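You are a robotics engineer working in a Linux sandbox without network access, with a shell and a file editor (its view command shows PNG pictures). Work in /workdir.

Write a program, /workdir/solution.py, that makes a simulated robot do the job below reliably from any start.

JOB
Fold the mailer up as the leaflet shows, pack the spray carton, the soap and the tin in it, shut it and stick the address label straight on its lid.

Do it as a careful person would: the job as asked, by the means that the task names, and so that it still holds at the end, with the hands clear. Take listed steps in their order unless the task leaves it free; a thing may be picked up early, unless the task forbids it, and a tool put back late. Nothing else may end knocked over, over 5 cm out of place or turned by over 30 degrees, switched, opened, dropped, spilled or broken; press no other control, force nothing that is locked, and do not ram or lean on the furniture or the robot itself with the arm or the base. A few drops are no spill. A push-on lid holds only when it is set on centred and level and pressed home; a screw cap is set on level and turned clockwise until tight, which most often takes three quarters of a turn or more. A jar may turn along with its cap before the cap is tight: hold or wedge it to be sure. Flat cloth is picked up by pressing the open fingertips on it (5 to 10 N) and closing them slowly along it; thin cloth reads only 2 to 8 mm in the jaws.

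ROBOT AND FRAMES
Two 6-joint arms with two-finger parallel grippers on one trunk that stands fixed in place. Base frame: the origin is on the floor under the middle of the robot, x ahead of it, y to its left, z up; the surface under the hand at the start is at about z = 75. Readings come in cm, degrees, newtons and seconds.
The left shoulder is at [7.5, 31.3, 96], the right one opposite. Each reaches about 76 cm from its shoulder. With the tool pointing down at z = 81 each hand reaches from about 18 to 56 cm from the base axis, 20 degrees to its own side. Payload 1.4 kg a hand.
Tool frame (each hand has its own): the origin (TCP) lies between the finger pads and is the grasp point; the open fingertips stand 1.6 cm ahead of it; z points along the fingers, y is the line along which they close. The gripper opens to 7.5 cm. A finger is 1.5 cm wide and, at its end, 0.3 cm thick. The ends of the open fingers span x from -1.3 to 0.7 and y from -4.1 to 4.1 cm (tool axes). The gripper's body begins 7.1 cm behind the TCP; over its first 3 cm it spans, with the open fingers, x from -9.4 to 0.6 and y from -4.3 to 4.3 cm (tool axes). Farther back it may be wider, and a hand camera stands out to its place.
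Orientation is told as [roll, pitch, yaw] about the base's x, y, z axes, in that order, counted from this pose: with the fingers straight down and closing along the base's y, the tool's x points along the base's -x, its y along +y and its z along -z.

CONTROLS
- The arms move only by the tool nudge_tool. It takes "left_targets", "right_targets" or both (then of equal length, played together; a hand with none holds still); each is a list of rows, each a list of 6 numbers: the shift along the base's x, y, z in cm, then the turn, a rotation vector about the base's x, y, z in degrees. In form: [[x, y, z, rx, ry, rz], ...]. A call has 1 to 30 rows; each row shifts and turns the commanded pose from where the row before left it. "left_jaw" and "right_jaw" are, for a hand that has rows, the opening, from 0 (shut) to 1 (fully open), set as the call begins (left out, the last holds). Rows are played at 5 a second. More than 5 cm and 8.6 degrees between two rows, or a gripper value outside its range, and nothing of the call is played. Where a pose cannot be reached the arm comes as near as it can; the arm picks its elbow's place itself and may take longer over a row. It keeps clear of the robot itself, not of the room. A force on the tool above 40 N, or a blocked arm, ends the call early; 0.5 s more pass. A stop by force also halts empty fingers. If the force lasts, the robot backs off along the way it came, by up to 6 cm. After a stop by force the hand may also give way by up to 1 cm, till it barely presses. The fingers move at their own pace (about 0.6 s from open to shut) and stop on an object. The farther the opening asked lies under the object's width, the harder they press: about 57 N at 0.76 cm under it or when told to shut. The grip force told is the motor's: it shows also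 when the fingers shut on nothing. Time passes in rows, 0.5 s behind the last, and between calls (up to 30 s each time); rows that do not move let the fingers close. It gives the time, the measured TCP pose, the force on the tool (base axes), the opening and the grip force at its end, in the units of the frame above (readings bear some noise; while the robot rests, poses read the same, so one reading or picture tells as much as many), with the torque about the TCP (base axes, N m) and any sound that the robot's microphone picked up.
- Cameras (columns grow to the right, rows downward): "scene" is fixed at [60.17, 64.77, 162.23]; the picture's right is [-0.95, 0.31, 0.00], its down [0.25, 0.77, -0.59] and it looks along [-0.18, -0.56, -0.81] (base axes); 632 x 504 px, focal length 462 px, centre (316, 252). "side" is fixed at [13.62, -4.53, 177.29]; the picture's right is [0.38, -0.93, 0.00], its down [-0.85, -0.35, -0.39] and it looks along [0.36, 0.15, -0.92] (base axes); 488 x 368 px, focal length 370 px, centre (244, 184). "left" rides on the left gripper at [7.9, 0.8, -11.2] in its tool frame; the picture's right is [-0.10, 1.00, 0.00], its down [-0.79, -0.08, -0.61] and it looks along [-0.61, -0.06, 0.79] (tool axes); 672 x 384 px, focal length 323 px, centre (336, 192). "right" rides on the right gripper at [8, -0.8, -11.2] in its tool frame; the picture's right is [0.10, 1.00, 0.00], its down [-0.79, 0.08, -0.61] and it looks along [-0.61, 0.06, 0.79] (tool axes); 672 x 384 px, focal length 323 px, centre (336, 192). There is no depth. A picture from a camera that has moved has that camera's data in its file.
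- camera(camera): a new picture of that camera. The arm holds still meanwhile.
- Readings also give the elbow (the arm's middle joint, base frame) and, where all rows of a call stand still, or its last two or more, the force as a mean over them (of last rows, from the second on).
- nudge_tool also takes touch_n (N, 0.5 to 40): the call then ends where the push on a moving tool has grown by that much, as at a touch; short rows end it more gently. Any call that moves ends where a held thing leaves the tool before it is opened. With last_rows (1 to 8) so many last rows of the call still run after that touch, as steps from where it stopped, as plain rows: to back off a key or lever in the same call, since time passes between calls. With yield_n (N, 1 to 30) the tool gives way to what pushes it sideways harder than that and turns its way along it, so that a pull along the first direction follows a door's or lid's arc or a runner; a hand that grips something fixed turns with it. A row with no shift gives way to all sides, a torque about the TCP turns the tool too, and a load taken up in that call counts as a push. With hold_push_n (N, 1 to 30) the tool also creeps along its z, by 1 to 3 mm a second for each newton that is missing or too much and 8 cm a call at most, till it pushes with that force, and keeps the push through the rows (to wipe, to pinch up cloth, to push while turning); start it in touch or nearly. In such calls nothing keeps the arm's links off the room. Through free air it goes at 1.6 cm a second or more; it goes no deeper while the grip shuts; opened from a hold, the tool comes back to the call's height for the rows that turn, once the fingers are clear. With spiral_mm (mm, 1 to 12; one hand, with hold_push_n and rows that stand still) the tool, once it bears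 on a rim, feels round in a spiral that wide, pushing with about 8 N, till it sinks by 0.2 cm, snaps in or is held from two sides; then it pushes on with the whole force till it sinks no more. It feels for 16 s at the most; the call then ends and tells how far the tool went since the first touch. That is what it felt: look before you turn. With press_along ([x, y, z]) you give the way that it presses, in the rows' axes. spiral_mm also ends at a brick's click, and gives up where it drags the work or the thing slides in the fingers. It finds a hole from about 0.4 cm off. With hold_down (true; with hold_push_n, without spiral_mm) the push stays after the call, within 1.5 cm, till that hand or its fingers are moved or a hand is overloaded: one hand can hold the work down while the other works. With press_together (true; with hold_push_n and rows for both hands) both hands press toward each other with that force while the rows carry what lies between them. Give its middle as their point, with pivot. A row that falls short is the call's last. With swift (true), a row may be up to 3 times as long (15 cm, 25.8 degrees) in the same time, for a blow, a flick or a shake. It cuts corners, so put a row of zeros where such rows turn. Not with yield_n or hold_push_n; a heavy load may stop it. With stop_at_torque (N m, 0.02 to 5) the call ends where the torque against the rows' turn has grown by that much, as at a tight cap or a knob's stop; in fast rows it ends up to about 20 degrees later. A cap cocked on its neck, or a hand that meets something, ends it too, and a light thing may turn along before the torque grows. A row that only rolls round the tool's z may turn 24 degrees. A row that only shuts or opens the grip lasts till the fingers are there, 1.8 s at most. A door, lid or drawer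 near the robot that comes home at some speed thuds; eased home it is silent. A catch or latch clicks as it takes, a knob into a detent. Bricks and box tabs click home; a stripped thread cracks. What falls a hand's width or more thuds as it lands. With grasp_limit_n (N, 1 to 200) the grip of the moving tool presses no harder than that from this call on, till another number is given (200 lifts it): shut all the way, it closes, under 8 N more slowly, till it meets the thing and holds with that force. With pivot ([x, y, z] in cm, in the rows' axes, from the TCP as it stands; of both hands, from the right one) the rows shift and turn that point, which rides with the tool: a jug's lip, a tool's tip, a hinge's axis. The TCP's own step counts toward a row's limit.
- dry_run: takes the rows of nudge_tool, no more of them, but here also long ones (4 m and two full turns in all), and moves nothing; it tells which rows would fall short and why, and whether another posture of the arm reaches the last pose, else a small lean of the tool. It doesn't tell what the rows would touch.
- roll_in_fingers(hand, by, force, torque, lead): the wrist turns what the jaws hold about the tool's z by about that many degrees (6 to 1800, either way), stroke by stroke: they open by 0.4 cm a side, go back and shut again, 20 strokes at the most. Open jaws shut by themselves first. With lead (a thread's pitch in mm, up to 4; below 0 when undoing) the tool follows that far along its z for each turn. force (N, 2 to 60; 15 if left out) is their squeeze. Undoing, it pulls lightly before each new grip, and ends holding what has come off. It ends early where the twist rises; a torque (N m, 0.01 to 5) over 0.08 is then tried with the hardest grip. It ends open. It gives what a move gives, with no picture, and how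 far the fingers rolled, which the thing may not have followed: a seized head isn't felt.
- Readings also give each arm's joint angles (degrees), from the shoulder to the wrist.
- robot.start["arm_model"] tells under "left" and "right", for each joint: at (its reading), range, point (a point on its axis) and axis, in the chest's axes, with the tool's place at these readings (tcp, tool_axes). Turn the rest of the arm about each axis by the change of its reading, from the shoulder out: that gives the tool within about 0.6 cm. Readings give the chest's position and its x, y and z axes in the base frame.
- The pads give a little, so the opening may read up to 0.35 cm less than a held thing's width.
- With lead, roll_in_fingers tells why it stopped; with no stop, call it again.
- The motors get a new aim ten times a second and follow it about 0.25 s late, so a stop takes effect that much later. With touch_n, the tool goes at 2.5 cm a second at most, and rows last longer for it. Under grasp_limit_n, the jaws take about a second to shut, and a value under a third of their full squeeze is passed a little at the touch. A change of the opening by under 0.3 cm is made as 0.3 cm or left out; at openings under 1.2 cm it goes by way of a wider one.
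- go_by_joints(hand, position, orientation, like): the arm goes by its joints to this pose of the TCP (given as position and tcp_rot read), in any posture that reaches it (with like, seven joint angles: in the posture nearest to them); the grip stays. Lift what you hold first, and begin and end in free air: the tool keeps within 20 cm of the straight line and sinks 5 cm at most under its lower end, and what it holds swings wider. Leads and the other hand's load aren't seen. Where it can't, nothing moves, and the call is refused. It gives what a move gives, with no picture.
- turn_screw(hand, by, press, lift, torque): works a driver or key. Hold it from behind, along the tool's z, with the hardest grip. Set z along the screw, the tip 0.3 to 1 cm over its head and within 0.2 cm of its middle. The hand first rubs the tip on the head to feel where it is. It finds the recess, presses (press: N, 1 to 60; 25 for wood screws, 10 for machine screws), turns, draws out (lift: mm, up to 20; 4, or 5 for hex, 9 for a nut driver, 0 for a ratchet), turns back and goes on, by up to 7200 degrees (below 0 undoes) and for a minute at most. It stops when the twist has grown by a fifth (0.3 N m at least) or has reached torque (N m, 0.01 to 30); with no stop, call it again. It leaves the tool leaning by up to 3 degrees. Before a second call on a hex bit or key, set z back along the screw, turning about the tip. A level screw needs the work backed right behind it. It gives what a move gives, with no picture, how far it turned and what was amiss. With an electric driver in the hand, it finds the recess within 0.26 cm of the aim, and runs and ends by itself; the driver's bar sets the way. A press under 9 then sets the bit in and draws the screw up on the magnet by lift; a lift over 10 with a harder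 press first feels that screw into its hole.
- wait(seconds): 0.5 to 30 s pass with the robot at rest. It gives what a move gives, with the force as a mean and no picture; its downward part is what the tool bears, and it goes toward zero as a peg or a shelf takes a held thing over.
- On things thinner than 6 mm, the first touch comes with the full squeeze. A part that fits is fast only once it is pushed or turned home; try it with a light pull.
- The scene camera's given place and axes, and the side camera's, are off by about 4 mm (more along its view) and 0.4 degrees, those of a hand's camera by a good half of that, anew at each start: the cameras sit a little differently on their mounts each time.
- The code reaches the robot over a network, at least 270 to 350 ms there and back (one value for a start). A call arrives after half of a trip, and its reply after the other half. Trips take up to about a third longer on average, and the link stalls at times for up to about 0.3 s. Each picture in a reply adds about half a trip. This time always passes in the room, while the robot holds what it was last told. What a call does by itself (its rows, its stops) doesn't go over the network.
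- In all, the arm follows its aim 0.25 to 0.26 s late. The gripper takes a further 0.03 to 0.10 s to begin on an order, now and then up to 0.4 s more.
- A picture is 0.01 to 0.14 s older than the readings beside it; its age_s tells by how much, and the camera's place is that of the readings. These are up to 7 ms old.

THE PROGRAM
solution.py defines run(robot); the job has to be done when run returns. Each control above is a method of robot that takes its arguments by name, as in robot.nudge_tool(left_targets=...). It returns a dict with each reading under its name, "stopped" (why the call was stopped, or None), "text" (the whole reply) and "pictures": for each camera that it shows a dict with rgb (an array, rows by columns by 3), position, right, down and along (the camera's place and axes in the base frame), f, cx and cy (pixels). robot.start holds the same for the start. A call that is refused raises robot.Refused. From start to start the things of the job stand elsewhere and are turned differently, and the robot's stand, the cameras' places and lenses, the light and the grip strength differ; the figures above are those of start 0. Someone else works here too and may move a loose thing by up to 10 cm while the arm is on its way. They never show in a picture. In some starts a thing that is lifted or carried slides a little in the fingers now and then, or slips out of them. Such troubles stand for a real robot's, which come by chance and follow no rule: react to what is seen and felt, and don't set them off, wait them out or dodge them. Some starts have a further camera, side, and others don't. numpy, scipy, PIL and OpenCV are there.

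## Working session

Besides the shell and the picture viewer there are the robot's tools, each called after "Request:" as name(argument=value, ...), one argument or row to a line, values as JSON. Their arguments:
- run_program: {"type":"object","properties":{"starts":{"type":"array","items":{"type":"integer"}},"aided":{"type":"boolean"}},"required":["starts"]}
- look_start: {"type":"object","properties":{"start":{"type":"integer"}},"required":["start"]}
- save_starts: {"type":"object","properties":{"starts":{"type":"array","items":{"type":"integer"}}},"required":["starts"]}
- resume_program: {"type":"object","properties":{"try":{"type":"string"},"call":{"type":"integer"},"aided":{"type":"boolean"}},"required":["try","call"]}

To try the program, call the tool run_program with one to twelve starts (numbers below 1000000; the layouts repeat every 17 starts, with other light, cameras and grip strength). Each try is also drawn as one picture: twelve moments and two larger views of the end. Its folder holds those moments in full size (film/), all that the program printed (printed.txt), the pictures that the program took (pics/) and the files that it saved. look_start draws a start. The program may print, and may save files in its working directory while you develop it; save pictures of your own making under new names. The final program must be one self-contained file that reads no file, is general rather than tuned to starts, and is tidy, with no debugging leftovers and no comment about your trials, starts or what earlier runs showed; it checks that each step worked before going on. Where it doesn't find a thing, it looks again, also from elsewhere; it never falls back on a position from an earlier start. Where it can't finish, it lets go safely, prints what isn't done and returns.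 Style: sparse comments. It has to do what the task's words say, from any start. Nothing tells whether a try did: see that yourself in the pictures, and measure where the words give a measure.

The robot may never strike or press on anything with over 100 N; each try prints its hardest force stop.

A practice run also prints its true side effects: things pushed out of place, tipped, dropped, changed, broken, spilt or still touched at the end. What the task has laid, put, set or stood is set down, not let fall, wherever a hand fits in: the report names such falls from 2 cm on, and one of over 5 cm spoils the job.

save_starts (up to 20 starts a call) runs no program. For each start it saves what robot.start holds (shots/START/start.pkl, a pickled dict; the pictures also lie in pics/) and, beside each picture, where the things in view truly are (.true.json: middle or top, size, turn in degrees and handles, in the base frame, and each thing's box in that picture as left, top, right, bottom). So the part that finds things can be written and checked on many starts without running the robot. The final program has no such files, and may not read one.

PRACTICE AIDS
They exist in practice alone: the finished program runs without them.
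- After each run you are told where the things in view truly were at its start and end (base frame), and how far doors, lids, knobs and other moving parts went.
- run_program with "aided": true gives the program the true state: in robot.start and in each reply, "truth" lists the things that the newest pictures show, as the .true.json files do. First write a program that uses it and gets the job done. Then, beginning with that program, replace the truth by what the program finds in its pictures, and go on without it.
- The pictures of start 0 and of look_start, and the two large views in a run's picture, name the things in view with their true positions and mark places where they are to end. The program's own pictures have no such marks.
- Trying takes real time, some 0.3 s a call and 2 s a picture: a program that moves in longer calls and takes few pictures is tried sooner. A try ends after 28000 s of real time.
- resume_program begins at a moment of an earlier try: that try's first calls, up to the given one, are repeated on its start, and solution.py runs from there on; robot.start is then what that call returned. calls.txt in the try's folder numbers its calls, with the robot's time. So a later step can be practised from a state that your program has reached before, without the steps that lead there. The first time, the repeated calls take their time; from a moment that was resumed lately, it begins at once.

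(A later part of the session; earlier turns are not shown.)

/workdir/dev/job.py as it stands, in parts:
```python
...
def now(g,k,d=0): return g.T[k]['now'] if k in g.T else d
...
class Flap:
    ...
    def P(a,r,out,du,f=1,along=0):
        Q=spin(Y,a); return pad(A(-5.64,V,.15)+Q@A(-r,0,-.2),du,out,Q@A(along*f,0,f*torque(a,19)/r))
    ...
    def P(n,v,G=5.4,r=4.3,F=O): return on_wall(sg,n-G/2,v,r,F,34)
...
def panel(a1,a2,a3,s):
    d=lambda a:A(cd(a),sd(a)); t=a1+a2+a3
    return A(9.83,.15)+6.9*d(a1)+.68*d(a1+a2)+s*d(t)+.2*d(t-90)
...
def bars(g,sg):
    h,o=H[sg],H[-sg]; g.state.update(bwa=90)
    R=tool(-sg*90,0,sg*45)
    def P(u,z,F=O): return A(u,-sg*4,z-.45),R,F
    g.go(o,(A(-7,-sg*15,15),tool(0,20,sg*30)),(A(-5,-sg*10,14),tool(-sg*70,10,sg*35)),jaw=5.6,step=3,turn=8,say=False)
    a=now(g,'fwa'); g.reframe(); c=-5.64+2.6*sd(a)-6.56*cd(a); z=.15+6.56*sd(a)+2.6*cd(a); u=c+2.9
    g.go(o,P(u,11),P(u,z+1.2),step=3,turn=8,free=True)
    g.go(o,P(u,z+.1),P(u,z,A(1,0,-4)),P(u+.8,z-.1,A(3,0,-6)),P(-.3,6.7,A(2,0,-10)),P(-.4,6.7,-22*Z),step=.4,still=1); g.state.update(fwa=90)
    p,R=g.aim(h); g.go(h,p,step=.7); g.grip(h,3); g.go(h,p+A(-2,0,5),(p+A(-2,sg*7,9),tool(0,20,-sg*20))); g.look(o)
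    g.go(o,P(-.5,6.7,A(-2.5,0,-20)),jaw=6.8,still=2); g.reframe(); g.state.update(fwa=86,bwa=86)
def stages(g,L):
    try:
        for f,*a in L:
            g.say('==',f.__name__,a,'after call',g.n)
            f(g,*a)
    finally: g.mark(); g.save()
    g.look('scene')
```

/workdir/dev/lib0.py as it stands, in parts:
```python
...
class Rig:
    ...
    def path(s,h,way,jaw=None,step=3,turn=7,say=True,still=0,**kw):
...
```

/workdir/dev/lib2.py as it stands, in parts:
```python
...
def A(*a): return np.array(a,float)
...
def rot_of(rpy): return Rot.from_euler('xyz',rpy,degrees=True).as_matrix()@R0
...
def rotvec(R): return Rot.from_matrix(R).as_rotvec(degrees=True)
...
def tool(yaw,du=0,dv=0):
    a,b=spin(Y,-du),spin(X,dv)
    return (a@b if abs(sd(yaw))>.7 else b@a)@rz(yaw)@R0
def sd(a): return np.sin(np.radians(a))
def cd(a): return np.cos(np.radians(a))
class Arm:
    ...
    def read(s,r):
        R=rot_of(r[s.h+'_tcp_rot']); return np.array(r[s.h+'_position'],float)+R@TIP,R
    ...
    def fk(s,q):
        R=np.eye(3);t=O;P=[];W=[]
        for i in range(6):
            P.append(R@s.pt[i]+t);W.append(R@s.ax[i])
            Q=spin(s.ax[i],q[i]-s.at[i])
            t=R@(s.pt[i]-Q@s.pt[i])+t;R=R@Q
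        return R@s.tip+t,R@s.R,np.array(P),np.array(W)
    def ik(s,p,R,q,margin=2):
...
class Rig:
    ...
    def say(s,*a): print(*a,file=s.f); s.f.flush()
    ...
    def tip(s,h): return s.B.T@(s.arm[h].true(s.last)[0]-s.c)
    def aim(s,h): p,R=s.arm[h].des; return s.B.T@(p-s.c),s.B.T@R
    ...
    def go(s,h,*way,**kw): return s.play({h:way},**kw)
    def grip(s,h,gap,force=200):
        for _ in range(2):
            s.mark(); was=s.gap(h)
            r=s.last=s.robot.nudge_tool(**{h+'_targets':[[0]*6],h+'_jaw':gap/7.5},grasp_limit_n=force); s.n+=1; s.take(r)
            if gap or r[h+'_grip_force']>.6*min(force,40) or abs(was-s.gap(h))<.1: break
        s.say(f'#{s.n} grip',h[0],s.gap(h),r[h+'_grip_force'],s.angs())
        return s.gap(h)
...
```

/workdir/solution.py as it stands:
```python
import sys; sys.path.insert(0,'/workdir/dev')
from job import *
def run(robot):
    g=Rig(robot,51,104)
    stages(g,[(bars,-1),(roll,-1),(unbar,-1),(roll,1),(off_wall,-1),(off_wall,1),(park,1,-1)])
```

```bash
cd /workdir; cat dev/lib2.py; cat dev/model.py; cat dev/dry.py; cat dev/o.sh
```

```text
import numpy as np, pickle, cv2, re, copy
from scipy.spatial.transform import Rotation as Rot
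np.set_printoptions(precision=2,suppress=True,linewidth=160)
R0=np.diag([-1.,1,-1]); IDX=[0,1,3,4,5,6]; TIP=np.array([.1,0,1.6]); TABLE=75.; KP=np.array([75,80,80,13,10.5,10])
X,Y,Z=np.eye(3); O=np.zeros(3)
class Unreachable(Exception): pass
def A(*a): return np.array(a,float)
def unit(v): v=np.asarray(v,float); return v/np.linalg.norm(v)
def rot_of(rpy): return Rot.from_euler('xyz',rpy,degrees=True).as_matrix()@R0
def spin(a,deg):
    t=np.radians(deg); K=np.array([[0,-a[2],a[1]],[a[2],0,-a[0]],[-a[1],a[0],0]])
    return np.eye(3)+np.sin(t)*K+(1-np.cos(t))*K@K
def rz(a): return spin(Z,a)
def rotvec(R): return Rot.from_matrix(R).as_rotvec(degrees=True)
def rotmat(v): return Rot.from_rotvec(v,degrees=True).as_matrix()
def tool(yaw,du=0,dv=0):
    a,b=spin(Y,-du),spin(X,dv)
    return (a@b if abs(sd(yaw))>.7 else b@a)@rz(yaw)@R0
def sd(a): return np.sin(np.radians(a))
def cd(a): return np.cos(np.radians(a))
class Arm:
    def __init__(s,st,h,model,chest):
        m=model[h]; s.h=h
        s.at=np.array(m['at'])[IDX]; s.rng=np.array(m['range'],float)[IDX]
        s.pt=np.array(m['point'])[IDX]+chest; s.ax=np.array(m['axis'])[IDX]; s.ax/=np.linalg.norm(s.ax,axis=1)[:,None]
        s.R=Rot.from_matrix(np.array(m['tool_axes']).T).as_matrix(); s.tip=np.array(m['tcp'])+chest+s.R@TIP
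        s.off=np.zeros(6); s.sync(st)
    def read(s,r):
        R=rot_of(r[s.h+'_tcp_rot']); return np.array(r[s.h+'_position'],float)+R@TIP,R
    def joints(s,r): return s.ik(*s.read(r),np.array(r[s.h+'_joint angles'])[IDX],-3)[0]
    def sync(s,r):
        s.cmd=s.read(r); s.q=s.joints(r); s.des=s.fk(s.q+s.off)[:2]; s.lag=np.zeros(6); s.slip=O; s.F=O
    def fk(s,q):
        R=np.eye(3);t=O;P=[];W=[]
        for i in range(6):
            P.append(R@s.pt[i]+t);W.append(R@s.ax[i])
            Q=spin(s.ax[i],q[i]-s.at[i])
            t=R@(s.pt[i]-Q@s.pt[i])+t;R=R@Q
        return R@s.tip+t,R@s.R,np.array(P),np.array(W)
    def ik(s,p,R,q,margin=2):
        q=np.array(q,float)
        for _ in range(30):
            p0,Ra,P,W=s.fk(q)
            e=np.r_[p-p0,15*np.radians(rotvec(R@Ra.T))]
            if np.linalg.norm(e)<.005:break
            J=np.vstack([np.cross(W,p0-P).T,15*W.T])
            d=np.degrees(np.linalg.solve(J.T@J+.3*np.eye(6),J.T@e))
            q=np.clip(q+d*min(1,20/np.abs(d).max()),s.rng[:,0]+margin,s.rng[:,1]-margin)
        return q,np.linalg.norm(e)
    def plan(s,way,step,turn):
        out=[]; (p0,Ra),F0=s.des,s.F
        for p,R,F in way:
            rv=rotvec(R@Ra.T); n=int(max(np.linalg.norm(p-p0)/step,np.linalg.norm(rv)/turn,np.linalg.norm(F-F0)/3)-1e-6)+1
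            out+=[(p0+(p-p0)*k/n,rotmat(rv*k/n)@Ra,F0+(F-F0)*k/n) for k in range(1,n+1)]
            p0,Ra,F0=p,R,F
        return out
    def row(s,p,R,F):
        q,e=s.ik(p,R,s.q+s.off); q=q-s.off
        if e>.15 or q[2]<36: raise Unreachable(f'{s.h} {p} z{R[:,2]} q{q}')
        _,_,P,W=s.fk(q); band=A(.36,.45+.016*np.linalg.norm((P[3]-P[1])[:2]),.38,.5,.42,.42)
        s.lag=np.clip(s.lag+10*(q-s.q),-band,band); s.q,s.des,s.F=q,(p,R),F
        p,R=s.fk(q+s.lag+np.degrees(np.cross(W,(p-P)/100)@F/KP))[:2]; p=p+s.slip
        c,C=s.cmd[0]-s.cmd[1]@TIP,s.cmd[1]
        d=np.r_[p-R@TIP-c,rotvec(R@C.T)]; d/=max(1,np.linalg.norm(d[:3])/4.9,np.linalg.norm(d[3:])/8.5)
        C=rotmat(d[3:])@C; s.cmd=(c+d[:3]+C@TIP,C)
        return [float(x) for x in d]
    def true(s,r): return s.fk(s.joints(r)+s.off)[:2]
def short(n): return ''.join(w[0] for w in n.split()[1:-1])+n.split()[-1][:2]
class Rig:
    def __init__(s,robot,run=None,n=0):
        s.robot=robot; s.hist={}; s.heard=''; s.last=robot.start; s.log=[]; s.f=open('o.txt','w'); s.T={}; s.shown={}; s.state={}
        model=robot.start.get('arm_model') or pickle.load(open('/workdir/shots/0/start.pkl','rb'))['arm_model']
        s.arm={h:Arm(robot.start,h,model,A(0,0,96)) for h in('left','right')}; s.c=O; s.B=np.eye(3); s.n=0; s.take(robot.start)
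        if run:
            import glob
            h=pickle.load(open(glob.glob(f'/workdir/runs/{run:03d}_*')[0]+'/hist.pkl','rb'))[n]; s.__dict__.update(h); s.n=n
            if isinstance(robot,Fake):
                robot.r=dict(s.last,truth=None)
                for h,a in s.arm.items(): robot.r[h+'_position']=a.cmd[0]-a.cmd[1]@TIP; robot.r[h+'_tcp_rot']=Rot.from_matrix(a.cmd[1]@R0).as_euler('xyz',degrees=True)
    def mark(s):
        s.hist[s.n]=copy.deepcopy(dict(arm=s.arm,c=s.c,B=s.B,T=s.T,state=s.state,last={k:v for k,v in s.last.items() if k!='pictures'}))
    def take(s,r):
        extra=[l[:150] for l in r['text'].split('\n') if not re.match(r't:|taken|left_|right_|chest|truth|stops so far|.*joints allow',l)]
        s.heard+=' '.join(l for l in extra if 'heard' in l)
        if extra and s.n: s.say('   !!',s.n,extra)
        for t in r.get('truth') or []: s.T[short(t['name']) if 'now' in t else t['name']]=t
    def angs(s):
        new={k:round(t['now']) for k,t in s.T.items() if 'now' in t}
        if 'mailer' in s.T: m=s.T['mailer']; new['@']=(*m['centre'],round(m['yaw']+90),m['tilt'])
        out=' '.join(f'{k}={v}' for k,v in sorted(new.items()) if v!=s.shown.get(k,0)); s.shown=new
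        return out
    def say(s,*a): print(*a,file=s.f); s.f.flush()
    def frame(s,c,ang): s.c=A(c[0],c[1],TABLE); s.B=rz(ang)
    def reframe(s): m=s.T['mailer']; s.frame(m['centre'],m['yaw']+90)
    def tip(s,h): return s.B.T@(s.arm[h].true(s.last)[0]-s.c)
    def aim(s,h): p,R=s.arm[h].des; return s.B.T@(p-s.c),s.B.T@R
    def gap(s,h): return s.last[h+'_finger_gap']
    def play(s,ways,jaw=None,step=2.5,turn=6,still=0,say=True,free=False,brace=None,**kw):
        plans={}; s.mark()
        for h,way in ways.items():
            W=[];R=s.aim(h)[1]
            for w in way:
                F=O
                if np.ndim(w[0]): w,R,F=w[0],(R if w[1] is None else w[1]),(w[2] if len(w)>2 else O)
                W.append((s.c+s.B@np.array(w,float),s.B@R,s.B@np.array(F,float)))
            plans[h]=s.arm[h].plan(W,step,turn)
        if brace:
            a=s.arm[brace]; plans[brace]=[(*a.des,A(-F[0],-F[1],a.F[2])) for _,_,F in plans[h]]
        n=max(map(len,plans.values()))+still; arms={h:copy.copy(s.arm[h]) for h in plans}
        rows={h:[arms[h].row(*P[min(j,len(P)-1)]) for j in range(n)] for h,P in plans.items()}
        s.arm.update(arms); s.ok=True
        if isinstance(s.robot,Fake):
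            import model,inspect
            for h,P in plans.items():
                G=s.gap(h) if jaw is None or h not in ways or (isinstance(jaw,dict) and h not in jaw) else jaw[h] if isinstance(jaw,dict) else jaw
                hit={}
                for j,(p,R,_) in enumerate(P):
                    for k in model.hits(s.state,s.B.T@(p-s.c),s.B.T@R,G): hit.setdefault(k,[]).append(j+1)
                if hit and h in ways: print('  L',[f.lineno for f in inspect.stack() if 'job' in f.filename][0],h[0],len(P),' '.join(f'{k}[{v[0]}-{v[-1]}]' for k,v in sorted(hit.items())))
        for i in range(0,n,30):
            k={h+'_targets':rows[h][i:i+30] for h in plans}
            if jaw is not None: k.update({h+'_jaw':(jaw[h] if isinstance(jaw,dict) else jaw)/7.5 for h in ways if not isinstance(jaw,dict) or h in jaw})
            r=s.last=s.robot.nudge_tool(**k,**kw); s.n+=1; s.take(r)
            if r['stopped'] or 'out of reach' in r['text']:
                for h in s.arm:
                    if h in plans or r['stopped']: s.arm[h].sync(r)
                s.ok=False; break
        for h in plans:
            a=s.arm[h]; e=s.aim(h)[0]-s.tip(h)
            if say: s.say(f"#{s.n}",h[0],np.round(s.aim(h)[0],1),'e',np.round(-e,1),'F',np.round(s.B.T@r[h+'_wrist_force']).astype(int),'g',r[h+'_finger_gap'],'|',s.angs())
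            if free and np.linalg.norm(e)<1.5: a.slip=a.slip+.5*(s.B@e)
        return r
    def go(s,h,*way,**kw): return s.play({h:way},**kw)
    def grip(s,h,gap,force=200):
        for _ in range(2):
            s.mark(); was=s.gap(h)
            r=s.last=s.robot.nudge_tool(**{h+'_targets':[[0]*6],h+'_jaw':gap/7.5},grasp_limit_n=force); s.n+=1; s.take(r)
            if gap or r[h+'_grip_force']>.6*min(force,40) or abs(was-s.gap(h))<.1: break
        s.say(f'#{s.n} grip',h[0],s.gap(h),r[h+'_grip_force'],s.angs())
        return s.gap(h)
    def wait(s,t): s.last=s.robot.wait(seconds=t); s.n+=1; s.take(s.last)
    def by(s,h,d,**kw): return s.go(h,s.aim(h)[0]+d,**kw)
    def look(s,c):
        s.mark(); r=s.robot.camera(camera=c); p=r['pictures'][c]; s.n+=1; s.take(r)
        s.log.append(dict(cam=c,pic=p,truth=r.get('truth'),r={k:v for k,v in s.last.items() if k!='pictures'}))
        s.say(f'   pic {c}',s.angs())
        return p
    def save(s): pickle.dump(s.log,open('log.pkl','wb')); pickle.dump(s.hist,open('hist.pkl','wb'))
class Fake:
    class Refused(Exception): pass
    def __init__(s,n):
        import json,glob
        s.start=pickle.load(open(f'/workdir/shots/{n}/start.pkl','rb'))
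        s.start['truth']=[t for f in glob.glob(f'/workdir/shots/{n}/pics/*.true.json') for t in json.load(open(f))['things']]
        import os
        if os.environ.get('AT'):
            for t in s.start['truth']:
                if t['name']=='mailer': t['centre']=[*map(float,os.environ['AT'].split(',')),75.1]; t['yaw']=-90
        s.r=dict(s.start); s.arm={h:Arm(s.start,h,s.start['arm_model'],A(0,0,96)) for h in('left','right')}; s.r['text']='t:'; s.r['stopped']=None
    def nudge_tool(s,**k):
        r=s.r=dict(s.r,truth=None)
        for h,a in s.arm.items():
            p,R=np.array(r[h+'_position']),rot_of(r[h+'_tcp_rot']); q=np.array(r[h+'_joint angles'])[IDX]
            for d in k.get(h+'_targets',[]): p=p+d[:3]; R=rotmat(d[3:])@R; q=a.ik(p+R@TIP,R,q,0)[0]
            r[h+'_position']=p; r[h+'_tcp_rot']=Rot.from_matrix(R@R0).as_euler('xyz',degrees=True); r[h+'_joint angles']=np.insert(q,2,0)
            if h+'_jaw' in k: r[h+'_finger_gap']=7.5*k[h+'_jaw']
        return r
    def camera(s,camera): return dict(s.r,truth=None,pictures={camera:None})
    def wait(s,seconds): return s.r
import numpy as np, cv2
from lib2 import A,X,Y,Z,O,spin
def both(h): return h+[(u,-v) for u,v in h[::-1]]
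def outline():
    P={'base':(None,None,None,both([(-5.64,9.83),(5.64,9.83)])),
       'fwa':('base',(-5.64,0),Y,both([(-11.45,0),(-11.7,.7),(-12.5,1.1),(-12.5,9.48),(-5.64,9.48)])),
       'bwa':('base',(5.64,0),-Y,both([(5.64,9.48),(12.53,9.48)])),
       'li':('bwa',(12.53,0),-Y,both([(12.53,8.7),(23.5,8.7)])),
       'tuck':('li',(23.5,0),-Y,both([(23.5,8.3),(28,8.2),(29.2,7.6),(29.65,6.4)]))}
    ear=[(5.9,9.48),(5.9,14.3),(6.3,14.55),(10.8,14.55),(12.2,12.1),(12.3,9.48)]
    for c,s in(('l',1),('r',-1)):
        for name,parent,v,pts in(('fea','fwa',9.48,[(-u,w) for u,w in ear]),('bea','bwa',9.48,ear),
            ('lwi','li',8.7,[(12.8,8.7),(13,10.2),(14,11.9),(15.5,13.4),(17.3,14.6),(20.6,14.6),(22.7,8.7)]),
            ('owa','base',9.83,[(-5.75,9.83),(-5.75,16.73),(5.75,16.73),(5.75,9.83)]),
            ('wto',c+'owa',16.73,[(-5.4,16.73),(-5.4,17.41),(5.4,17.41),(5.4,16.73)]),
            ('iwa',c+'wto',17.41,[(-5.4,17.41),(-5.1,24),(5.1,24),(5.4,17.41)])):
            P[c+name]=(parent,(0,s*v),s*X,[(u,s*w) for u,w in pts])
    return P
CUT=outline()
def fold(ang):
    T={}
    for k,(parent,at,axis,_) in CUT.items():
        if parent is None: T[k]=(np.eye(3),.15*Z); continue
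        R,t=T[parent]; Q=spin(axis,ang.get(k,0)); p=A(*at,0); T[k]=(R@Q,t+R@(p-Q@p))
    return T
def hand(gap):
    parts={}
    def block(x0,x1,y0,y1,d): return [(x,y,-d) for x in np.linspace(x0,x1,int(abs(x1-x0)/.5)+2) for y in np.linspace(y0,y1,int(abs(y1-y0)/.5)+2)]
    for s in(1,-1):
        for name,ds in(('tip',(0,.5,1,1.5)),('finger',np.arange(2,8.8,.4))):
            parts[name+'+-'[s<0]]=[p for d in ds for p in block(-np.interp(d,[0,1,2,3,4,5,6,7,7.7],[.4,1.1,1.9,2.6,3.3,4.2,5.4,7.2,9.4]),.6,s*(gap/2+.05*d),s*(gap/2+.17+.32*min(d,7.7)),d)]
    parts['slide']=[p for d in np.arange(8.7,11.5,.5) for p in block(-9.4,.6,-4.3,4.3,d)]
    parts['motor']=[(-4.4+r*np.cos(a),r*np.sin(a),-d) for d in np.arange(11.5,24,.5) for r in[2.8 if d<17 else 3.6] for a in np.arange(0,6.28,.15)]
    parts['cam']=[(x,0,-13.9) for x in np.arange(-1.5,8,.4)]+[p for d in np.arange(12.3,15.6,.5) for p in block(7.1,10.3,-2.2,2.2,d)]
    return {k:np.array(v)-A(.1,0,0) for k,v in parts.items()}
def hits(ang,tip,R,gap,margin=.1):
    out=set(); T=fold(ang)
    for part,P in hand(gap).items():
        P=tip+P@R.T
        if part[:3]!='tip' and P[:,2].min()<margin: out.add(part+':table')
        for k,(Q,t) in T.items():
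            L=(P-t)@Q; L=L[np.abs(L[:,2])<.15+margin]; poly=np.array(CUT[k][3],'f4')
            lo,hi=poly.min(0)-margin,poly.max(0)+margin; L=L[((L[:,:2]>lo)&(L[:,:2]<hi)).all(1)]
            if any(cv2.pointPolygonTest(poly,(float(x),float(y)),True)>-margin for x,y,_ in L): out.add(part+':'+k)
    return out
import sys,os,importlib.util; sys.path.insert(0,'/workdir/dev')
from lib2 import *
os.makedirs('/tmp/dry',exist_ok=True); os.chdir('/tmp/dry')
sp=importlib.util.spec_from_file_location('sol','/workdir/solution.py'); m=importlib.util.module_from_spec(sp); sp.loader.exec_module(m)
for n in sys.argv[1:]:
    try: m.run(Fake(int(n))); print(n,'dry ok')
    except Unreachable as e:
        import traceback; print(n,'UNREACHABLE',e,[f.lineno for f in traceback.extract_tb(e.__traceback__) if 'lib' not in f.filename][1:])
cat $(ls -dt /workdir/runs/*|head -1)/o.txt | grep -v '\] e.*| $' | grep -v 'pic [a-z]* $' | sed 's/  */ /g; s/\[ /[/g' | head -c ${1:-6000}
```

```bash
cd /workdir; python3 - <<'E'
s=open('dev/job.py').read()
s=s.replace("    p,R=g.aim(h); g.go(h,p,step=.7); g.grip(h,3)","    p=g.aim(h)[0]; g.go(h,p,step=.7); g.grip(h,3)")
open('dev/job.py','w').write(s)
E
python3 dev/dry.py 3
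```

```text
  L 159 l 18 finger+:lfea[3-18] finger-:lbea[12-18]
  L 160 r 4 finger-:rbea[1-4] tip-:rbea[1-4]
  L 161 l 2 finger+:fwa[1-2] finger+:lfea[1-2] finger-:lbea[1-2] finger-:li[1-1] finger-:llwi[1-2]
  L 122 r 20 finger+:riwa[3-3] tip+:riwa[3-4] tip-:riwa[4-5]
  L 128 r 5 finger+:rbea[3-5] finger-:rbea[1-4] tip+:rbea[3-5] tip-:rbea[1-4]
  L 129 r 10 finger+:rbea[1-10] finger+:rfea[2-10] tip+:rbea[1-10]
  L 131 r 2 finger+:rbea[1-2] finger+:rfea[1-2] tip+:rbea[1-2]
  L 131 r 7 finger+:rbea[1-7] finger+:rfea[1-7] tip+:rbea[1-7]
  L 133 l 23 finger+:lfea[1-7] finger-:lbea[1-7]
  L 122 l 20 finger-:liwa[3-3] tip+:liwa[4-5] tip-:liwa[3-4]
  L 128 l 5 finger+:lbea[1-5] finger-:lbea[4-5] tip+:lbea[1-5] tip-:lbea[4-5]
  L 129 l 10 finger+:lbea[1-10] finger-:lbea[1-10] finger-:lfea[2-10] tip+:lbea[1-10] tip-:lbea[1-10]
  L 131 l 2 finger-:lfea[1-2]
  L 131 l 7 finger-:lfea[1-7]
  L 135 r 4 finger+:rbea[1-4] finger+:rfea[1-3] tip+:rbea[1-4]
  L 135 l 4 finger+:lbea[1-4] finger-:lbea[1-4] finger-:lfea[1-3] tip+:lbea[1-4] tip-:lbea[1-4]
3 dry ok
```

Request:
resume_program(
  try="051_start3",
  call=104,
  aided=true,
)

```text
start 3: the program ran to its end; ended at 347 s after 45 calls; force stops 0; side effects: order box is still touched; order box left side is still touched; order box left inner is still touched; picture: runs/062_start3/film.png
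truly, at the start (base frame, cm): mailer middle [40.2, 9.3, 75.1], turned -89.0 degrees; spray carton middle [42.0, 47.9, 75.9], turned -149.0 degrees; mailer inside top [40.6, 9.3, 75.3], turned -89.0 degrees; soap middle [31.4, -19.2, 75.8], turned 57.0 degrees; tin middle [29.3, 31.5, 75.8], turned 24.0 degrees; address label middle [54.8, -23.6, 82.5], turned -67.0 degrees; mailer left front ear middle [30.9, 21.1, 75.1], turned to -0.0 degrees (shut 90.0, open 0.0); mailer right front ear middle [31.5, -2.9, 75.1], turned to -0.0 degrees (shut 90.0, open 0.0); mailer left outer wall middle [39.9, 22.6, 75.1], turned to -0.0 degrees (shut 90.0, open 0.0); mailer left wall top middle [39.8, 26.3, 75.1], turned to 0.0 degrees (shut 90.0, open 0.0); mailer left inner wall middle [39.7, 30.1, 75.1], turned to 0.0 degrees (shut 90.0, open 0.0); mailer front wall middle [31.1, 9.1, 75.1], turned to 0.0 degrees (shut 90.0, open 0.0); mailer right wall top middle [40.6, -7.8, 75.1], turned to 0.0 degrees (shut 90.0, open 0.0); mailer right outer wall middle [40.5, -4.0, 75.1], turned to -0.0 degrees (shut 90.0, open 0.0); mailer right inner wall middle [40.6, -11.5, 75.1], turned to 0.0 degrees (shut 90.0, open 0.0); mailer left back ear middle [48.9, 21.5, 75.1], turned to 0.0 degrees (shut 90.0, open 0.0)
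truly, at the end (base frame, cm): mailer middle [19.2, 26.3, 83.5], turned -90.0 degrees; spray carton middle [42.0, 47.9, 75.9], turned -149.0 degrees; mailer inside top [19.6, 26.4, 83.3], turned -90.0 degrees; soap middle [31.4, -19.2, 75.8], turned 57.0 degrees; tin middle [29.3, 31.5, 75.8], turned 24.0 degrees; address label middle [54.8, -23.6, 82.5], turned -67.0 degrees; mailer left outer wall middle [22.0, 34.4, 89.5], turned to 89.1 degrees (shut 90.0, open 0.0); mailer left front ear middle [20.1, 32.6, 92.4], turned to 89.3 degrees (shut 90.0, open 0.0); mailer left wall top middle [25.1, 33.4, 91.2], turned to 48.5 degrees (shut 90.0, open 0.0); mailer left back ear middle [24.5, 35.4, 86.5], turned to 89.3 degrees (shut 90.0, open 0.0); mailer front wall middle [18.4, 23.2, 90.0], turned to 77.6 degrees (shut 90.0, open 0.0); mailer back wall middle [25.6, 27.7, 80.5], turned to 77.4 degrees (shut 90.0, open 0.0); mailer left lid wing middle [33.8, 36.7, 88.1], turned to 0.1 degrees (shut 90.0, open 0.0); mailer lid middle [33.9, 26.5, 83.4], turned to -0.9 degrees (shut 90.0, open 0.0); mailer right front ear middle [20.2, 15.4, 84.4], turned to 89.4 degrees (shut 90.0, open 0.0); mailer right back ear middle [24.6, 18.1, 78.5], turned to 87.3 degrees (shut 90.0, open 0.0)
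truly, parts that move: mailer left front ear turns from 90 (shut) to 0 (open) degrees: -0 at the start, -0 to 103.3 on the way, 89.3 at the end; mailer right front ear turns from 90 (shut) to 0 (open) degrees: -0 at the start, -0 to 102.9 on the way, 89.4 at the end; mailer left outer wall turns from 90 (shut) to 0 (open) degrees: -0 at the start, -0 to 90.7 on the way, 89.1 at the end; mailer left wall top turns from 90 (shut) to 0 (open) degrees: 0 at the start, 0 to 71.7 on the way, 48.5 at the end; mailer left inner wall turns from 90 (shut) to 0 (open) degrees: 0 at the start, 0 to 131.5 on the way, 103.9 at the end; mailer front wall turns from 90 (shut) to 0 (open) degrees: 0 at the start, 0 to 92.5 on the way, 77.6 at the end; mailer right wall top turns from 90 (shut) to 0 (open) degrees: 0 at the start, 0 to 70.9 on the way, 39.6 at the end; mailer right outer wall turns from 90 (shut) to 0 (open) degrees: -0 at the start, -0 to 90.4 on the way, 49.8 at the end
```

```bash
cd /workdir; sh dev/o.sh
```

```text
== bars [-1] after call 104
#106 l [-2.7 4. 8. ] e [0.3 -0.1 0.5] F [1 0 1] g 5.63 | @=(38.1, 5.9, 75.1, 6, 0) bwa=92 fwa=69 lbea=86 lfea=103 li=-1 liwa=20 lwto=1 rbea=89 rfea=103 riwa=13 rlwi=1 rwto=6
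#107 l [-0.4 4. 6.2] e [0.3 0.5 -0.7] F [2 0 21] g 5.6 | fwa=92 lfea=101
#109 grip r 3.02 0.0 @=(38.2, 5.9, 75.1, 6, 0)
#112 l [-0.5 4. 6.2] e [0.4 0.4 -0.5] F [4 0 19] g 6.79 | @=(38.2, 5.9, 75.2, 6, 0) bwa=85 fwa=89 lbea=85 li=0
== roll [-1] after call 112
#114 r [-0.5 -11.4 11.1] e [0.1 -0.6 -0. ] F [-1 -4 0] g 0.0 | @=(38.1, 5.9, 75.1, 6, 0) lfea=102 riwa=48 rowa=45 rwto=25
#115 r [-0.5 -12.8 9.6] e [0.4 0.2 0.6] F [-1 0 3] g 7.48 | riwa=44 rowa=67 rwto=22
#116 r [-0.5 -8.3 6.6] e [0.2 0.2 0.1] F [1 -1 2] g 7.48 | riwa=76 rowa=89 rwto=26
#117 r [-0.5 -7.8 5.2] e [0.1 0.3 0.1] F [-5 -3 4] g 5.8 | riwa=101 rowa=86 rwto=25
#118 r [-0.5 -7.9 4.3] e [0.1 0.7 0. ] F [-2 -2 2] g 4.61 | rfea=92 riwa=114 rowa=87 rwto=23
#119 r [2.7 -8.2 3.6] e [-0.3 0.9 -0.1] F [2 2 2] g 3.8 | lbea=86 rfea=90 riwa=128 rowa=89 rwto=21
#120 r [2.7 -9.5 3.2] e [-0. 1.2 0.2] F [0 4 0] g 1.94 | rbea=90 riwa=129 rowa=90 rwto=37
#121 grip r 1.62 5.7 riwa=127 rwto=43
#122 r [2.7 -9.5 2.2] e [-0.9 0.5 -0.8] F [-2 4 27] g 0.9 | riwa=119 rwto=60
#123 grip r 1.28 0.1 riwa=106 rwto=70
#125 r [2.7 -9.5 2.3] e [-0.2 0.9 0.1] F [1 4 8] g 1.25 | riwa=107
#126 grip r 0.87 37.7 riwa=110
== unbar [-1] after call 126
== roll [1] after call 127
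#129 l [-0.5 11.4 11.1] e [0. 0.3 -0.1] F [-3 4 0] g 0.0 | @=(38.2, 5.9, 75.2, 6, 0) bwa=82 liwa=52 lowa=54 lwto=14 riwa=109 rwto=71
#130 l [-0.5 12.8 9.6] e [0.5 0. 0.4] F [-1 -1 2] g 7.51 | liwa=42 lowa=74 lwto=10
#131 l [-0.5 8.3 6.6] e [0.2 0.4 -0.1] F [-1 3 3] g 7.51 | @=(38.1, 5.9, 75.2, 6, 0) lbea=93 liwa=70 lowa=91 lwto=16
#132 l [-0.5 7.8 5.2] e [0. -0. -0.] F [-1 3 0] g 5.8 | liwa=95 lwto=14 riwa=110
#133 l [-0.5 7.9 4.3] e [-0.1 0.1 -0.1] F [-3 3 3] g 4.61 | @=(38.1, 5.8, 75.2, 6, 0) liwa=114 lowa=90 lwto=13 rwto=70
#134 l [2.7 8.2 3.6] e [-0.9 0.1 -0.5] F [-1 0 2] g 3.83 | @=(38.3, 5.8, 75.2, 5, 0) lbea=89 lfea=93 liwa=131 lowa=89 lwto=11 rwto=71
#135 l [2.7 9.5 3.2] e [-0.6 -0.5 -0.2] F [0 -3 -1] g 2.41 | @=(38.3, 5.7, 75.2, 5, 0) lbea=90 lfea=92 liwa=132 lowa=90 lwto=25 riwa=109
#136 grip l 2.09 4.7 lfea=91 liwa=129 lwto=32
 !! 137 ["left hand out of reach, approached as far as the arm can: row 9 (row 9: the arm would meet the robot's body; short by 1.1 cm and 2.0 degrees)"]
#137 l [1.7 9.7 1.3] e [-0. -0. -0.] F [3 -2 16] g 1.07 | @=(38.5, 5.6, 75.1, 4, 0) lfea=90 liwa=123 lwto=55 riwa=110
#138 grip l 1.25 0.5 liwa=112 lwto=64
 !! 139 ["left hand out of reach, approached as far as the arm can: row 1 (row 1: the arm would meet the robot's body; short by 0.5 cm and 1.0 degrees)"]
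#139 l [1.7 9.7 1.2] e [-0. -0. -0.] F [2 0 16] g 1.25 | liwa=111 lwto=66
 !! 140 ["left hand out of reach, approached as far as the arm can: row 2 (row 2: the arm would meet the robot's body; short by 0.7 cm and 1.0 degrees)"]
#140 l [1.7 9.9 1.2] e [-0. -0. -0.] F [1 -3 15] g 1.22 | liwa=110 lwto=67
#141 grip l 0.93 32.9 @=(38.5, 5.6, 75.2, 4, 0) lwto=70
== off_wall [-1] after call 141
#143 grip r 3.48 0.6 @=(38.5, 5.7, 75.2, 5, 0) liwa=109 lwto=71 rbea=89 riwa=105 rowa=89 rwto=61
#144 r [-4.3 -12.5 13.3] e [-0. -0. 0.] F [2 2 -3] g 3.48 | @=(38.5, 5.7, 75.3, 5, 1) fwa=88 lwto=72 rfea=89 riwa=74 rwto=39
== off_wall [1] after call 144
#146 grip l 3.48 0.1 @=(38.0, 6.5, 78.3, 5, 17) liwa=108 lwto=70 rbea=87 rowa=50 rwto=40
 !! 147 ["left hand out of reach, approached as far as the arm can: row 1 (row 1: the arm would meet the robot's body; short by 1.9 cm and 2.0 degrees)"]
#147 l [0.2 11. 0.9] e [-0. -0. -0.] F [2 -1 11] g 3.45 | @=(38.0, 6.5, 78.4, 5, 17)
== park [1, -1] after call 147
 pic scene @=(19.2, 26.3, 83.5, 0, 59) bwa=77 fwa=78 lbea=89 lfea=89 li=-1 liwa=104 lowa=89 lwto=48
```

```bash
cd /workdir; cat runs/060*/o.txt | sed 's/  */ /g; s/\[ /[/g' | tail -40; tail -30 runs/060*/calls.txt | cut -c1-250
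```

```text
== test [] after call 141
#142 l [-0.6 4. 6.2] e [-0.2 0.5 -0.8] F [-4 -1 26] g 6.55 | @=(38.2, 5.9, 75.1, 6, 0) bwa=82 fwa=86 lbea=87 lfea=103 liwa=20 lwto=1 rbea=90 rfea=90 riwa=107 rlwi=1 rowa=90 rwto=72
 [89.9, 71.7, 107.4] [9.07 0.27] 86.0 82.4 0.1 [-3.6, -1.0, 26.4]
 !! 143 ['heard: click, click']
#143 r [3. -9.2 2.2] e [-0.8 0.6 -0.3] F [1 0 24] g 3.02 | bwa=83 lbea=88 riwa=99 rwto=80
 [90.0, 79.9, 99.4] [9.08 0.17] 85.7 82.7 0.3 [-2.2, -2.3, 25.8]
#144 grip l 6.15 0.0 fwa=88 rwto=81
 [90.1, 81.4, 98.9] [9.19 0.15] 87.8 83.1 0.0 [-0.8, -2.2, 25.2]
#145 grip l 5.77 0.1 bwa=84 fwa=90 lfea=102 riwa=95 rwto=85
 [90.2, 85.1, 95.2] [9.19 0.11] 89.5 83.6 0.1 [-0.8, -2.3, 25.7]
#146 grip l 5.31 0.2 fwa=91 riwa=91 rwto=89
 [90.2, 89.0, 91.4] [9.2 0.06] 91.1 83.9 0.4 [1.0, -1.1, 24.2]
#147 grip l 4.99 0.1 bwa=86
 [90.2, 89.0, 91.4] [9.2 0.06] 91.1 86.4 0.1 [1.0, -1.9, 25.1]
#148 grip l 4.58 0.0 lfea=101
 [90.2, 89.0, 91.3] [9.19 0.06] 91.1 86.5 0.1 [1.5, -2.0, 24.6]
#149 grip l 4.18 0.1 
 [90.2, 89.0, 91.3] [9.19 0.06] 91.1 86.5 0.0 [2.1, -2.4, 26.1]
#150 r [3. -9.2 2.2] e [-1.3 0.7 -1.2] F [2 1 31] g 3.02 | 
 [90.2, 89.0, 91.3] [9.19 0.06] 91.1 86.5 0.1 [1.2, -1.8, 24.6]
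#151 r [3. -9.2 3.5] e [-0.1 0.1 -0.1] F [0 0 -3] g 3.02 | 
 [90.0, 88.7, 91.3] [9.15 0.07] 91.1 86.5 0.1 [1.0, -1.8, 25.1]
 pic left rwto=88
 pic scene 
124 291.7 s nudge_tool
125 293.6 s wait
126 295.2 s nudge_tool
127 297.3 s nudge_tool
128 297.7 s camera
129 299.9 s nudge_tool
130 301.0 s nudge_tool
131 302.3 s nudge_tool
132 303.6 s nudge_tool
133 304.9 s nudge_tool
134 306.3 s nudge_tool
135 307.8 s nudge_tool
136 309.3 s nudge_tool
137 310.8 s nudge_tool
138 312.4 s nudge_tool
139 314.1 s nudge_tool
140 316.7 s nudge_tool
141 317.9 s nudge_tool
142 319.1 s nudge_tool
143 321.8 s nudge_tool
144 322.9 s nudge_tool
145 324.5 s nudge_tool
146 326.0 s nudge_tool
147 327.6 s nudge_tool
148 329.2 s nudge_tool
149 330.8 s nudge_tool
150 332.7 s nudge_tool
151 335.6 s nudge_tool
152 336.0 s camera
153 336.5 s camera
```

View /workdir/runs/062_start3/film.png

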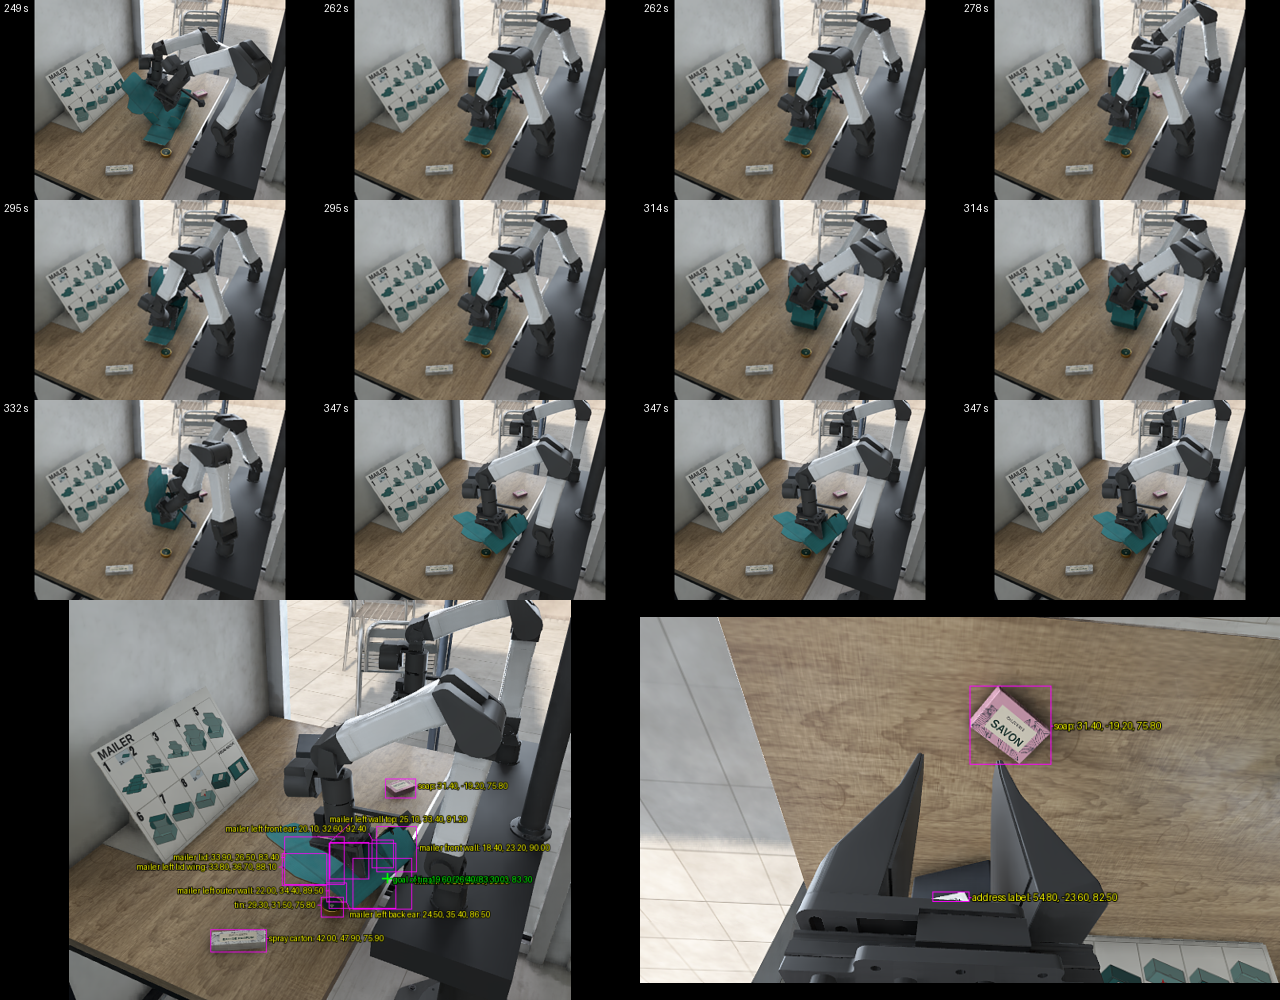

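```bash
cd /workdir; grep -h -o "the arm would meet [a-z' ]*" runs/*/o.txt runs/*/printed.txt | sort | uniq -c; python3 - <<'E'
import sys; sys.path.insert(0,'dev')
from lib2 import *
import glob
h=pickle.load(open(glob.glob('runs/062*')[0]+'/hist.pkl','rb'))
for n in (122,124,136,137,139):
    L=h[n]['last']; print(n,[ (L[k+'_position'],L[k+'_tcp_rot'],L[k+'_joint angles']) for k in('left','right')])
print(h[137]['last']['text'])
E
cat > solution.py <<'E'
import sys; sys.path.insert(0,'/workdir/dev')
from job import *
def test(g):
    sg=-1; h='right'
    def show():
        a=[now(g,k) for k in('rowa','rwto','riwa')]; g.say('    ',a,panel(*a,7)-.2*A(cd(sum(a)-90),sd(sum(a)-90)),now(g,'fwa'),now(g,'bwa'),g.tip(h),g.last['right_wrist_force'],g.last['right_moment'])
    for F in (4,7,10,15):
        g.grip(h,0,F); show(); g.grip(h,0,F); show()
        g.grip(h,1.4); show()
def run(robot):
    g=Rig(robot,62,123)
    stages(g,[(test,)])
E
```

```text
     28 the arm would meet the other arm
      2 the arm would meet the robot's bo
     26 the arm would meet the robot's body
122 [([37.41, 11.41, 81.83], [1.9, 41.6, 99.5], [8.4, 27.3, 0.0, 132.4, 7.3, 50.1, 111.9]), ([39.92, -2.99, 77.67], [1.3, -42.7, 6.0], [44.8, 32.4, 0.0, 121.8, -10.7, 114.1, 30.3])]
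124 [([37.42, 11.41, 81.83], [1.9, 41.6, 99.5], [8.4, 27.3, 0.0, 132.4, 7.3, 50.1, 112.0]), ([39.74, -2.83, 77.41], [2.4, -41.9, 5.5], [44.6, 32.7, 0.0, 121.8, -10.7, 112.8, 30.6])]
136 [([38.3, 15.16, 79.27], [-1.2, -43.8, 6.1], [32.7, 17.6, 0.0, 142.4, -17.4, 114.7, 29.9]), ([40.59, -2.91, 78.63], [2.5, -43.9, 4.1], [44.4, 31.4, 0.0, 121.4, -10.4, 114.6, 30.9])]
137 [([37.9, 15.63, 77.58], [0.6, -42.9, 4.9], [32.6, 21.0, 0.0, 143.1, -20.2, 115.0, 29.4]), ([40.58, -3.03, 78.61], [2.5, -43.9, 3.5], [44.4, 31.4, 0.0, 121.4, -10.2, 114.9, 31.3])]
139 [([37.88, 15.61, 77.48], [0.5, -42.7, 5.2], [32.6, 21.2, 0.0, 142.9, -19.9, 115.0, 29.8]), ([40.58, -3.03, 78.61], [2.5, -43.9, 3.5], [44.4, 31.4, 0.0, 121.4, -10.2, 114.9, 31.3])]
t: 330.1
left_position: [37.9, 15.63, 77.58]
left_tcp_rot: [0.6, -42.9, 4.9]
left_wrist_force: [3.2, -1.3, 16.2]
left_moment: [0.38, 0.69, -0.02]
left_finger_gap: 1.07
left_grip_force: 15.2
left_joint angles: [32.6, 21.0, 0.0, 143.1, -20.2, 115.0, 29.4]
left_elbow: [15.57, 23.8, 120.69]
left hand out of reach, approached as far as the arm can: row 9 (row 9: the arm would meet the robot's body; short by 1.1 cm and 2.0 degrees)
right_position: [40.58, -3.03, 78.61]
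right_tcp_rot: [2.5, -43.9, 3.5]
right_wrist_force: [0.4, 3.3, 8.7]
right_moment: [-0.35, 0.45, -0.32]
right_finger_gap: 0.87
right_grip_force: 36.9
right_joint angles: [44.4, 31.4, 0.0, 121.4, -10.2, 114.9, 31.3]
right_elbow: [17.21, -19.0, 118.5]
left joints allow a turn about the tool's z of: [0.0, -90.0]
chest position: [-0.03, -0.0, 95.99]
chest axes: [[1.0, 0.0, 0.0002], [0.0, 1.0, 0.0], [-0.0002, 0.0, 1.0]]
```

Request:
resume_program(
  try="062_start3",
  call=123,
  aided=true,
)

```text
start 3: the program ran to its end; ended at 314 s after 13 calls; force stops 0; side effects: order box right side is still touched; order box left front ear is still touched; order box left back ear is still touched; order box right roll is still touched; picture: runs/063_start3/film.png
truly, at the start (base frame, cm): mailer middle [40.2, 9.3, 75.1], turned -89.0 degrees; spray carton middle [42.0, 47.9, 75.9], turned -149.0 degrees; mailer inside top [40.6, 9.3, 75.3], turned -89.0 degrees; soap middle [31.4, -19.2, 75.8], turned 57.0 degrees; tin middle [29.3, 31.5, 75.8], turned 24.0 degrees; address label middle [54.8, -23.6, 82.5], turned -67.0 degrees; mailer left front ear middle [30.9, 21.1, 75.1], turned to -0.0 degrees (shut 90.0, open 0.0); mailer right front ear middle [31.5, -2.9, 75.1], turned to -0.0 degrees (shut 90.0, open 0.0); mailer left outer wall middle [39.9, 22.6, 75.1], turned to -0.0 degrees (shut 90.0, open 0.0); mailer left wall top middle [39.8, 26.3, 75.1], turned to 0.0 degrees (shut 90.0, open 0.0); mailer left inner wall middle [39.7, 30.1, 75.1], turned to 0.0 degrees (shut 90.0, open 0.0); mailer front wall middle [31.1, 9.1, 75.1], turned to 0.0 degrees (shut 90.0, open 0.0); mailer right wall top middle [40.6, -7.8, 75.1], turned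 to 0.0 degrees (shut 90.0, open 0.0); mailer right outer wall middle [40.5, -4.0, 75.1], turned to -0.0 degrees (shut 90.0, open 0.0); mailer right inner wall middle [40.6, -11.5, 75.1], turned to 0.0 degrees (shut 90.0, open 0.0); mailer left back ear middle [48.9, 21.5, 75.1], turned to 0.0 degrees (shut 90.0, open 0.0)
truly, at the end (base frame, cm): mailer middle [38.1, 5.9, 75.1], turned -84.0 degrees; spray carton middle [42.0, 47.9, 75.9], turned -149.0 degrees; mailer inside top [38.5, 5.9, 75.3], turned -84.0 degrees; soap middle [31.4, -19.2, 75.8], turned 57.0 degrees; tin middle [29.3, 31.5, 75.8], turned 24.0 degrees; address label middle [54.8, -23.6, 82.5], turned -67.0 degrees; mailer right back ear middle [42.5, -3.2, 78.6], turned to 89.5 degrees (shut 90.0, open 0.0); mailer right inner wall middle [39.1, -3.2, 78.7], turned to 89.5 degrees (shut 90.0, open 0.0); mailer right outer wall middle [39.2, -3.9, 78.6], turned to 89.5 degrees (shut 90.0, open 0.0); mailer right wall top middle [39.1, -3.6, 82.1], turned to 89.9 degrees (shut 90.0, open 0.0); mailer right front ear middle [35.9, -3.9, 78.5], turned to 89.5 degrees (shut 90.0, open 0.0); mailer left front ear middle [33.9, 14.5, 78.5], turned to 101.9 degrees (shut 90.0, open 0.0); mailer left back ear middle [40.5, 15.9, 78.6], turned to 86.1 degrees (shut 90.0, open 0.0); mailer front wall middle [32.4, 5.3, 78.6], turned to 88.5 degrees (shut 90.0, open 0.0); mailer back wall middle [44.0, 6.5, 78.6], turned to 85.7 degrees (shut 90.0, open 0.0); mailer left lid wing middle [43.5, 17.8, 87.5], turned to 0.1 degrees (shut 90.0, open 0.0)
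truly, parts that move: mailer left front ear turns from 90 (shut) to 0 (open) degrees: -0 at the start, -0 to 103.3 on the way, 101.9 at the end; mailer right front ear turns from 90 (shut) to 0 (open) degrees: -0 at the start, -0 to 102.9 on the way, 89.5 at the end; mailer left outer wall turns from 90 (shut) to 0 (open) degrees: -0 at the start, -0 to -0 on the way, 0 at the end; mailer left wall top turns from 90 (shut) to 0 (open) degrees: 0 at the start, 0 to 0.6 on the way, 0.6 at the end; mailer left inner wall turns from 90 (shut) to 0 (open) degrees: 0 at the start, 0 to 0 on the way, 0 at the end; mailer front wall turns from 90 (shut) to 0 (open) degrees: 0 at the start, 0 to 92.5 on the way, 88.5 at the end; mailer right wall top turns from 90 (shut) to 0 (open) degrees: 0 at the start, 0 to 90.1 on the way, 89.9 at the end; mailer right outer wall turns from 90 (shut) to 0 (open) degrees: -0 at the start, -0 to 90.4 on the way, 89.5 at the end
```

```bash
cd /workdir; sh dev/o.sh
```

```text
== test [] after call 123
 !! 124 ['heard: click, click']
#124 grip r 0.87 36.1 @=(38.1, 5.9, 75.1, 6, 0) bwa=85 fwa=88 lbea=86 lfea=102 liwa=20 lwto=1 rbea=90 rfea=90 riwa=98 rlwi=1 rowa=90 rwto=82
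 [90.0, 82.3, 98.1] [9.21 0.14] 88.5 85.4 [1.76 -8.97 1.19] [0.0, 2.1, 26.6] [-0.23, 0.8, -0.07]
#125 grip r 0.87 36.3 bwa=86
 [89.9, 82.3, 98.0] [9.19 0.14] 88.5 85.5 [1.76 -8.97 1.19] [-1.6, 2.2, 26.5] [-0.2, 0.75, -0.08]
#126 grip r 1.36 0.0 riwa=96 rwto=85
 [89.6, 84.6, 95.7] [9.19 0.12] 88.5 85.5 [1.73 -8.82 1.14] [-2.6, 2.0, 25.7] [-0.53, 0.87, -0.48]
#127 grip r 0.93 6.8 riwa=91 rwto=90
 [89.6, 89.6, 90.8] [9.2 0.06] 88.5 85.6 [1.72 -9. 1.07] [-1.2, 3.4, 27.1] [-0.64, 0.94, -0.41]
#128 grip r 0.93 6.7 
 [89.6, 89.6, 90.8] [9.2 0.06] 88.5 85.6 [1.73 -9. 1.07] [-2.0, 2.7, 26.4] [-0.57, 0.89, -0.38]
#129 grip r 1.42 0.0 riwa=90 rwto=89
 [89.6, 89.4, 90.0] [9.08 0.06] 88.5 85.6 [1.68 -8.83 1.04] [-0.5, 2.3, 26.8] [-0.25, 1.24, -0.09]
#130 grip r 0.93 18.7 riwa=91 rwto=90
 [90.0, 89.8, 90.6] [9.2 0.05] 88.5 85.6 [1.63 -8.95 0.99] [-0.4, 1.0, 26.6] [-0.13, 1.16, 0.12]
#131 grip r 0.93 18.7 
 [90.0, 89.8, 90.6] [9.2 0.05] 88.5 85.7 [1.63 -8.95 0.99] [-0.7, 1.4, 26.4] [-0.17, 1.1, 0.07]
#132 grip r 1.39 0.2 riwa=90
 [89.5, 89.5, 89.9] [9.08 0.06] 88.5 85.7 [1.63 -8.82 0.99] [0.5, 2.3, 25.1] [-0.51, 1.18, -0.25]
#133 grip r 0.93 19.7 
 [90.2, 90.1, 90.4] [9.21 0.05] 88.5 85.7 [1.63 -8.95 0.97] [1.2, 1.6, 26.7] [-0.17, 1.38, 0.06]
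#134 grip r 0.93 19.2 
 [90.1, 90.1, 90.4] [9.21 0.05] 88.5 85.7 [1.63 -8.95 0.97] [1.7, 1.7, 27.4] [-0.17, 1.35, 0.11]
#135 grip r 1.39 0.0 
 [89.5, 89.9, 89.5] [9.08 0.06] 88.5 85.7 [1.62 -8.78 1. ] [2.4, 2.7, 26.5] [-0.63, 1.43, -0.28]
```

```bash
cd /workdir; cat > solution.py <<'E'
import sys; sys.path.insert(0,'/workdir/dev')
from job import *
def run(robot):
    g=Rig(robot); h='left'; a=g.arm[h]
    g.go('right',(A(27,-35,95),tool(0)))
    p0=np.array(g.last[h+'_position']); R0_=rot_of(g.last[h+'_tcp_rot'])
    for du,z in((45,77),(45,74),(38,74),(30,74),(45,82),(20,77)):
      for y in(0,8,15,22,30):
        R=tool(0,du); p=A(46,y,z)-R@TIP
        rows=[[float(v) for v in np.r_[p-p0,rotvec(R@R0_.T)]]]+[[-1,0,0,0,0,0]]*27
        t=robot.dry_run(left_targets=rows)['text']
        m=re.search(r'row (\d+)',t); k=int(m.group(1)) if m else 0; x=46-(k-1)
        q,e=a.ik(A(x,y,z),R,a.q); _,_,P,_=a.fk(q)
        g.say(du,z,y,'x',x,np.round(q),np.round(P[2],1),np.round(P[3],1),np.round(P[4],1),t[:130].replace('\n',' ') if y in(0,15) else '')
E
```

```text
(no output)
```

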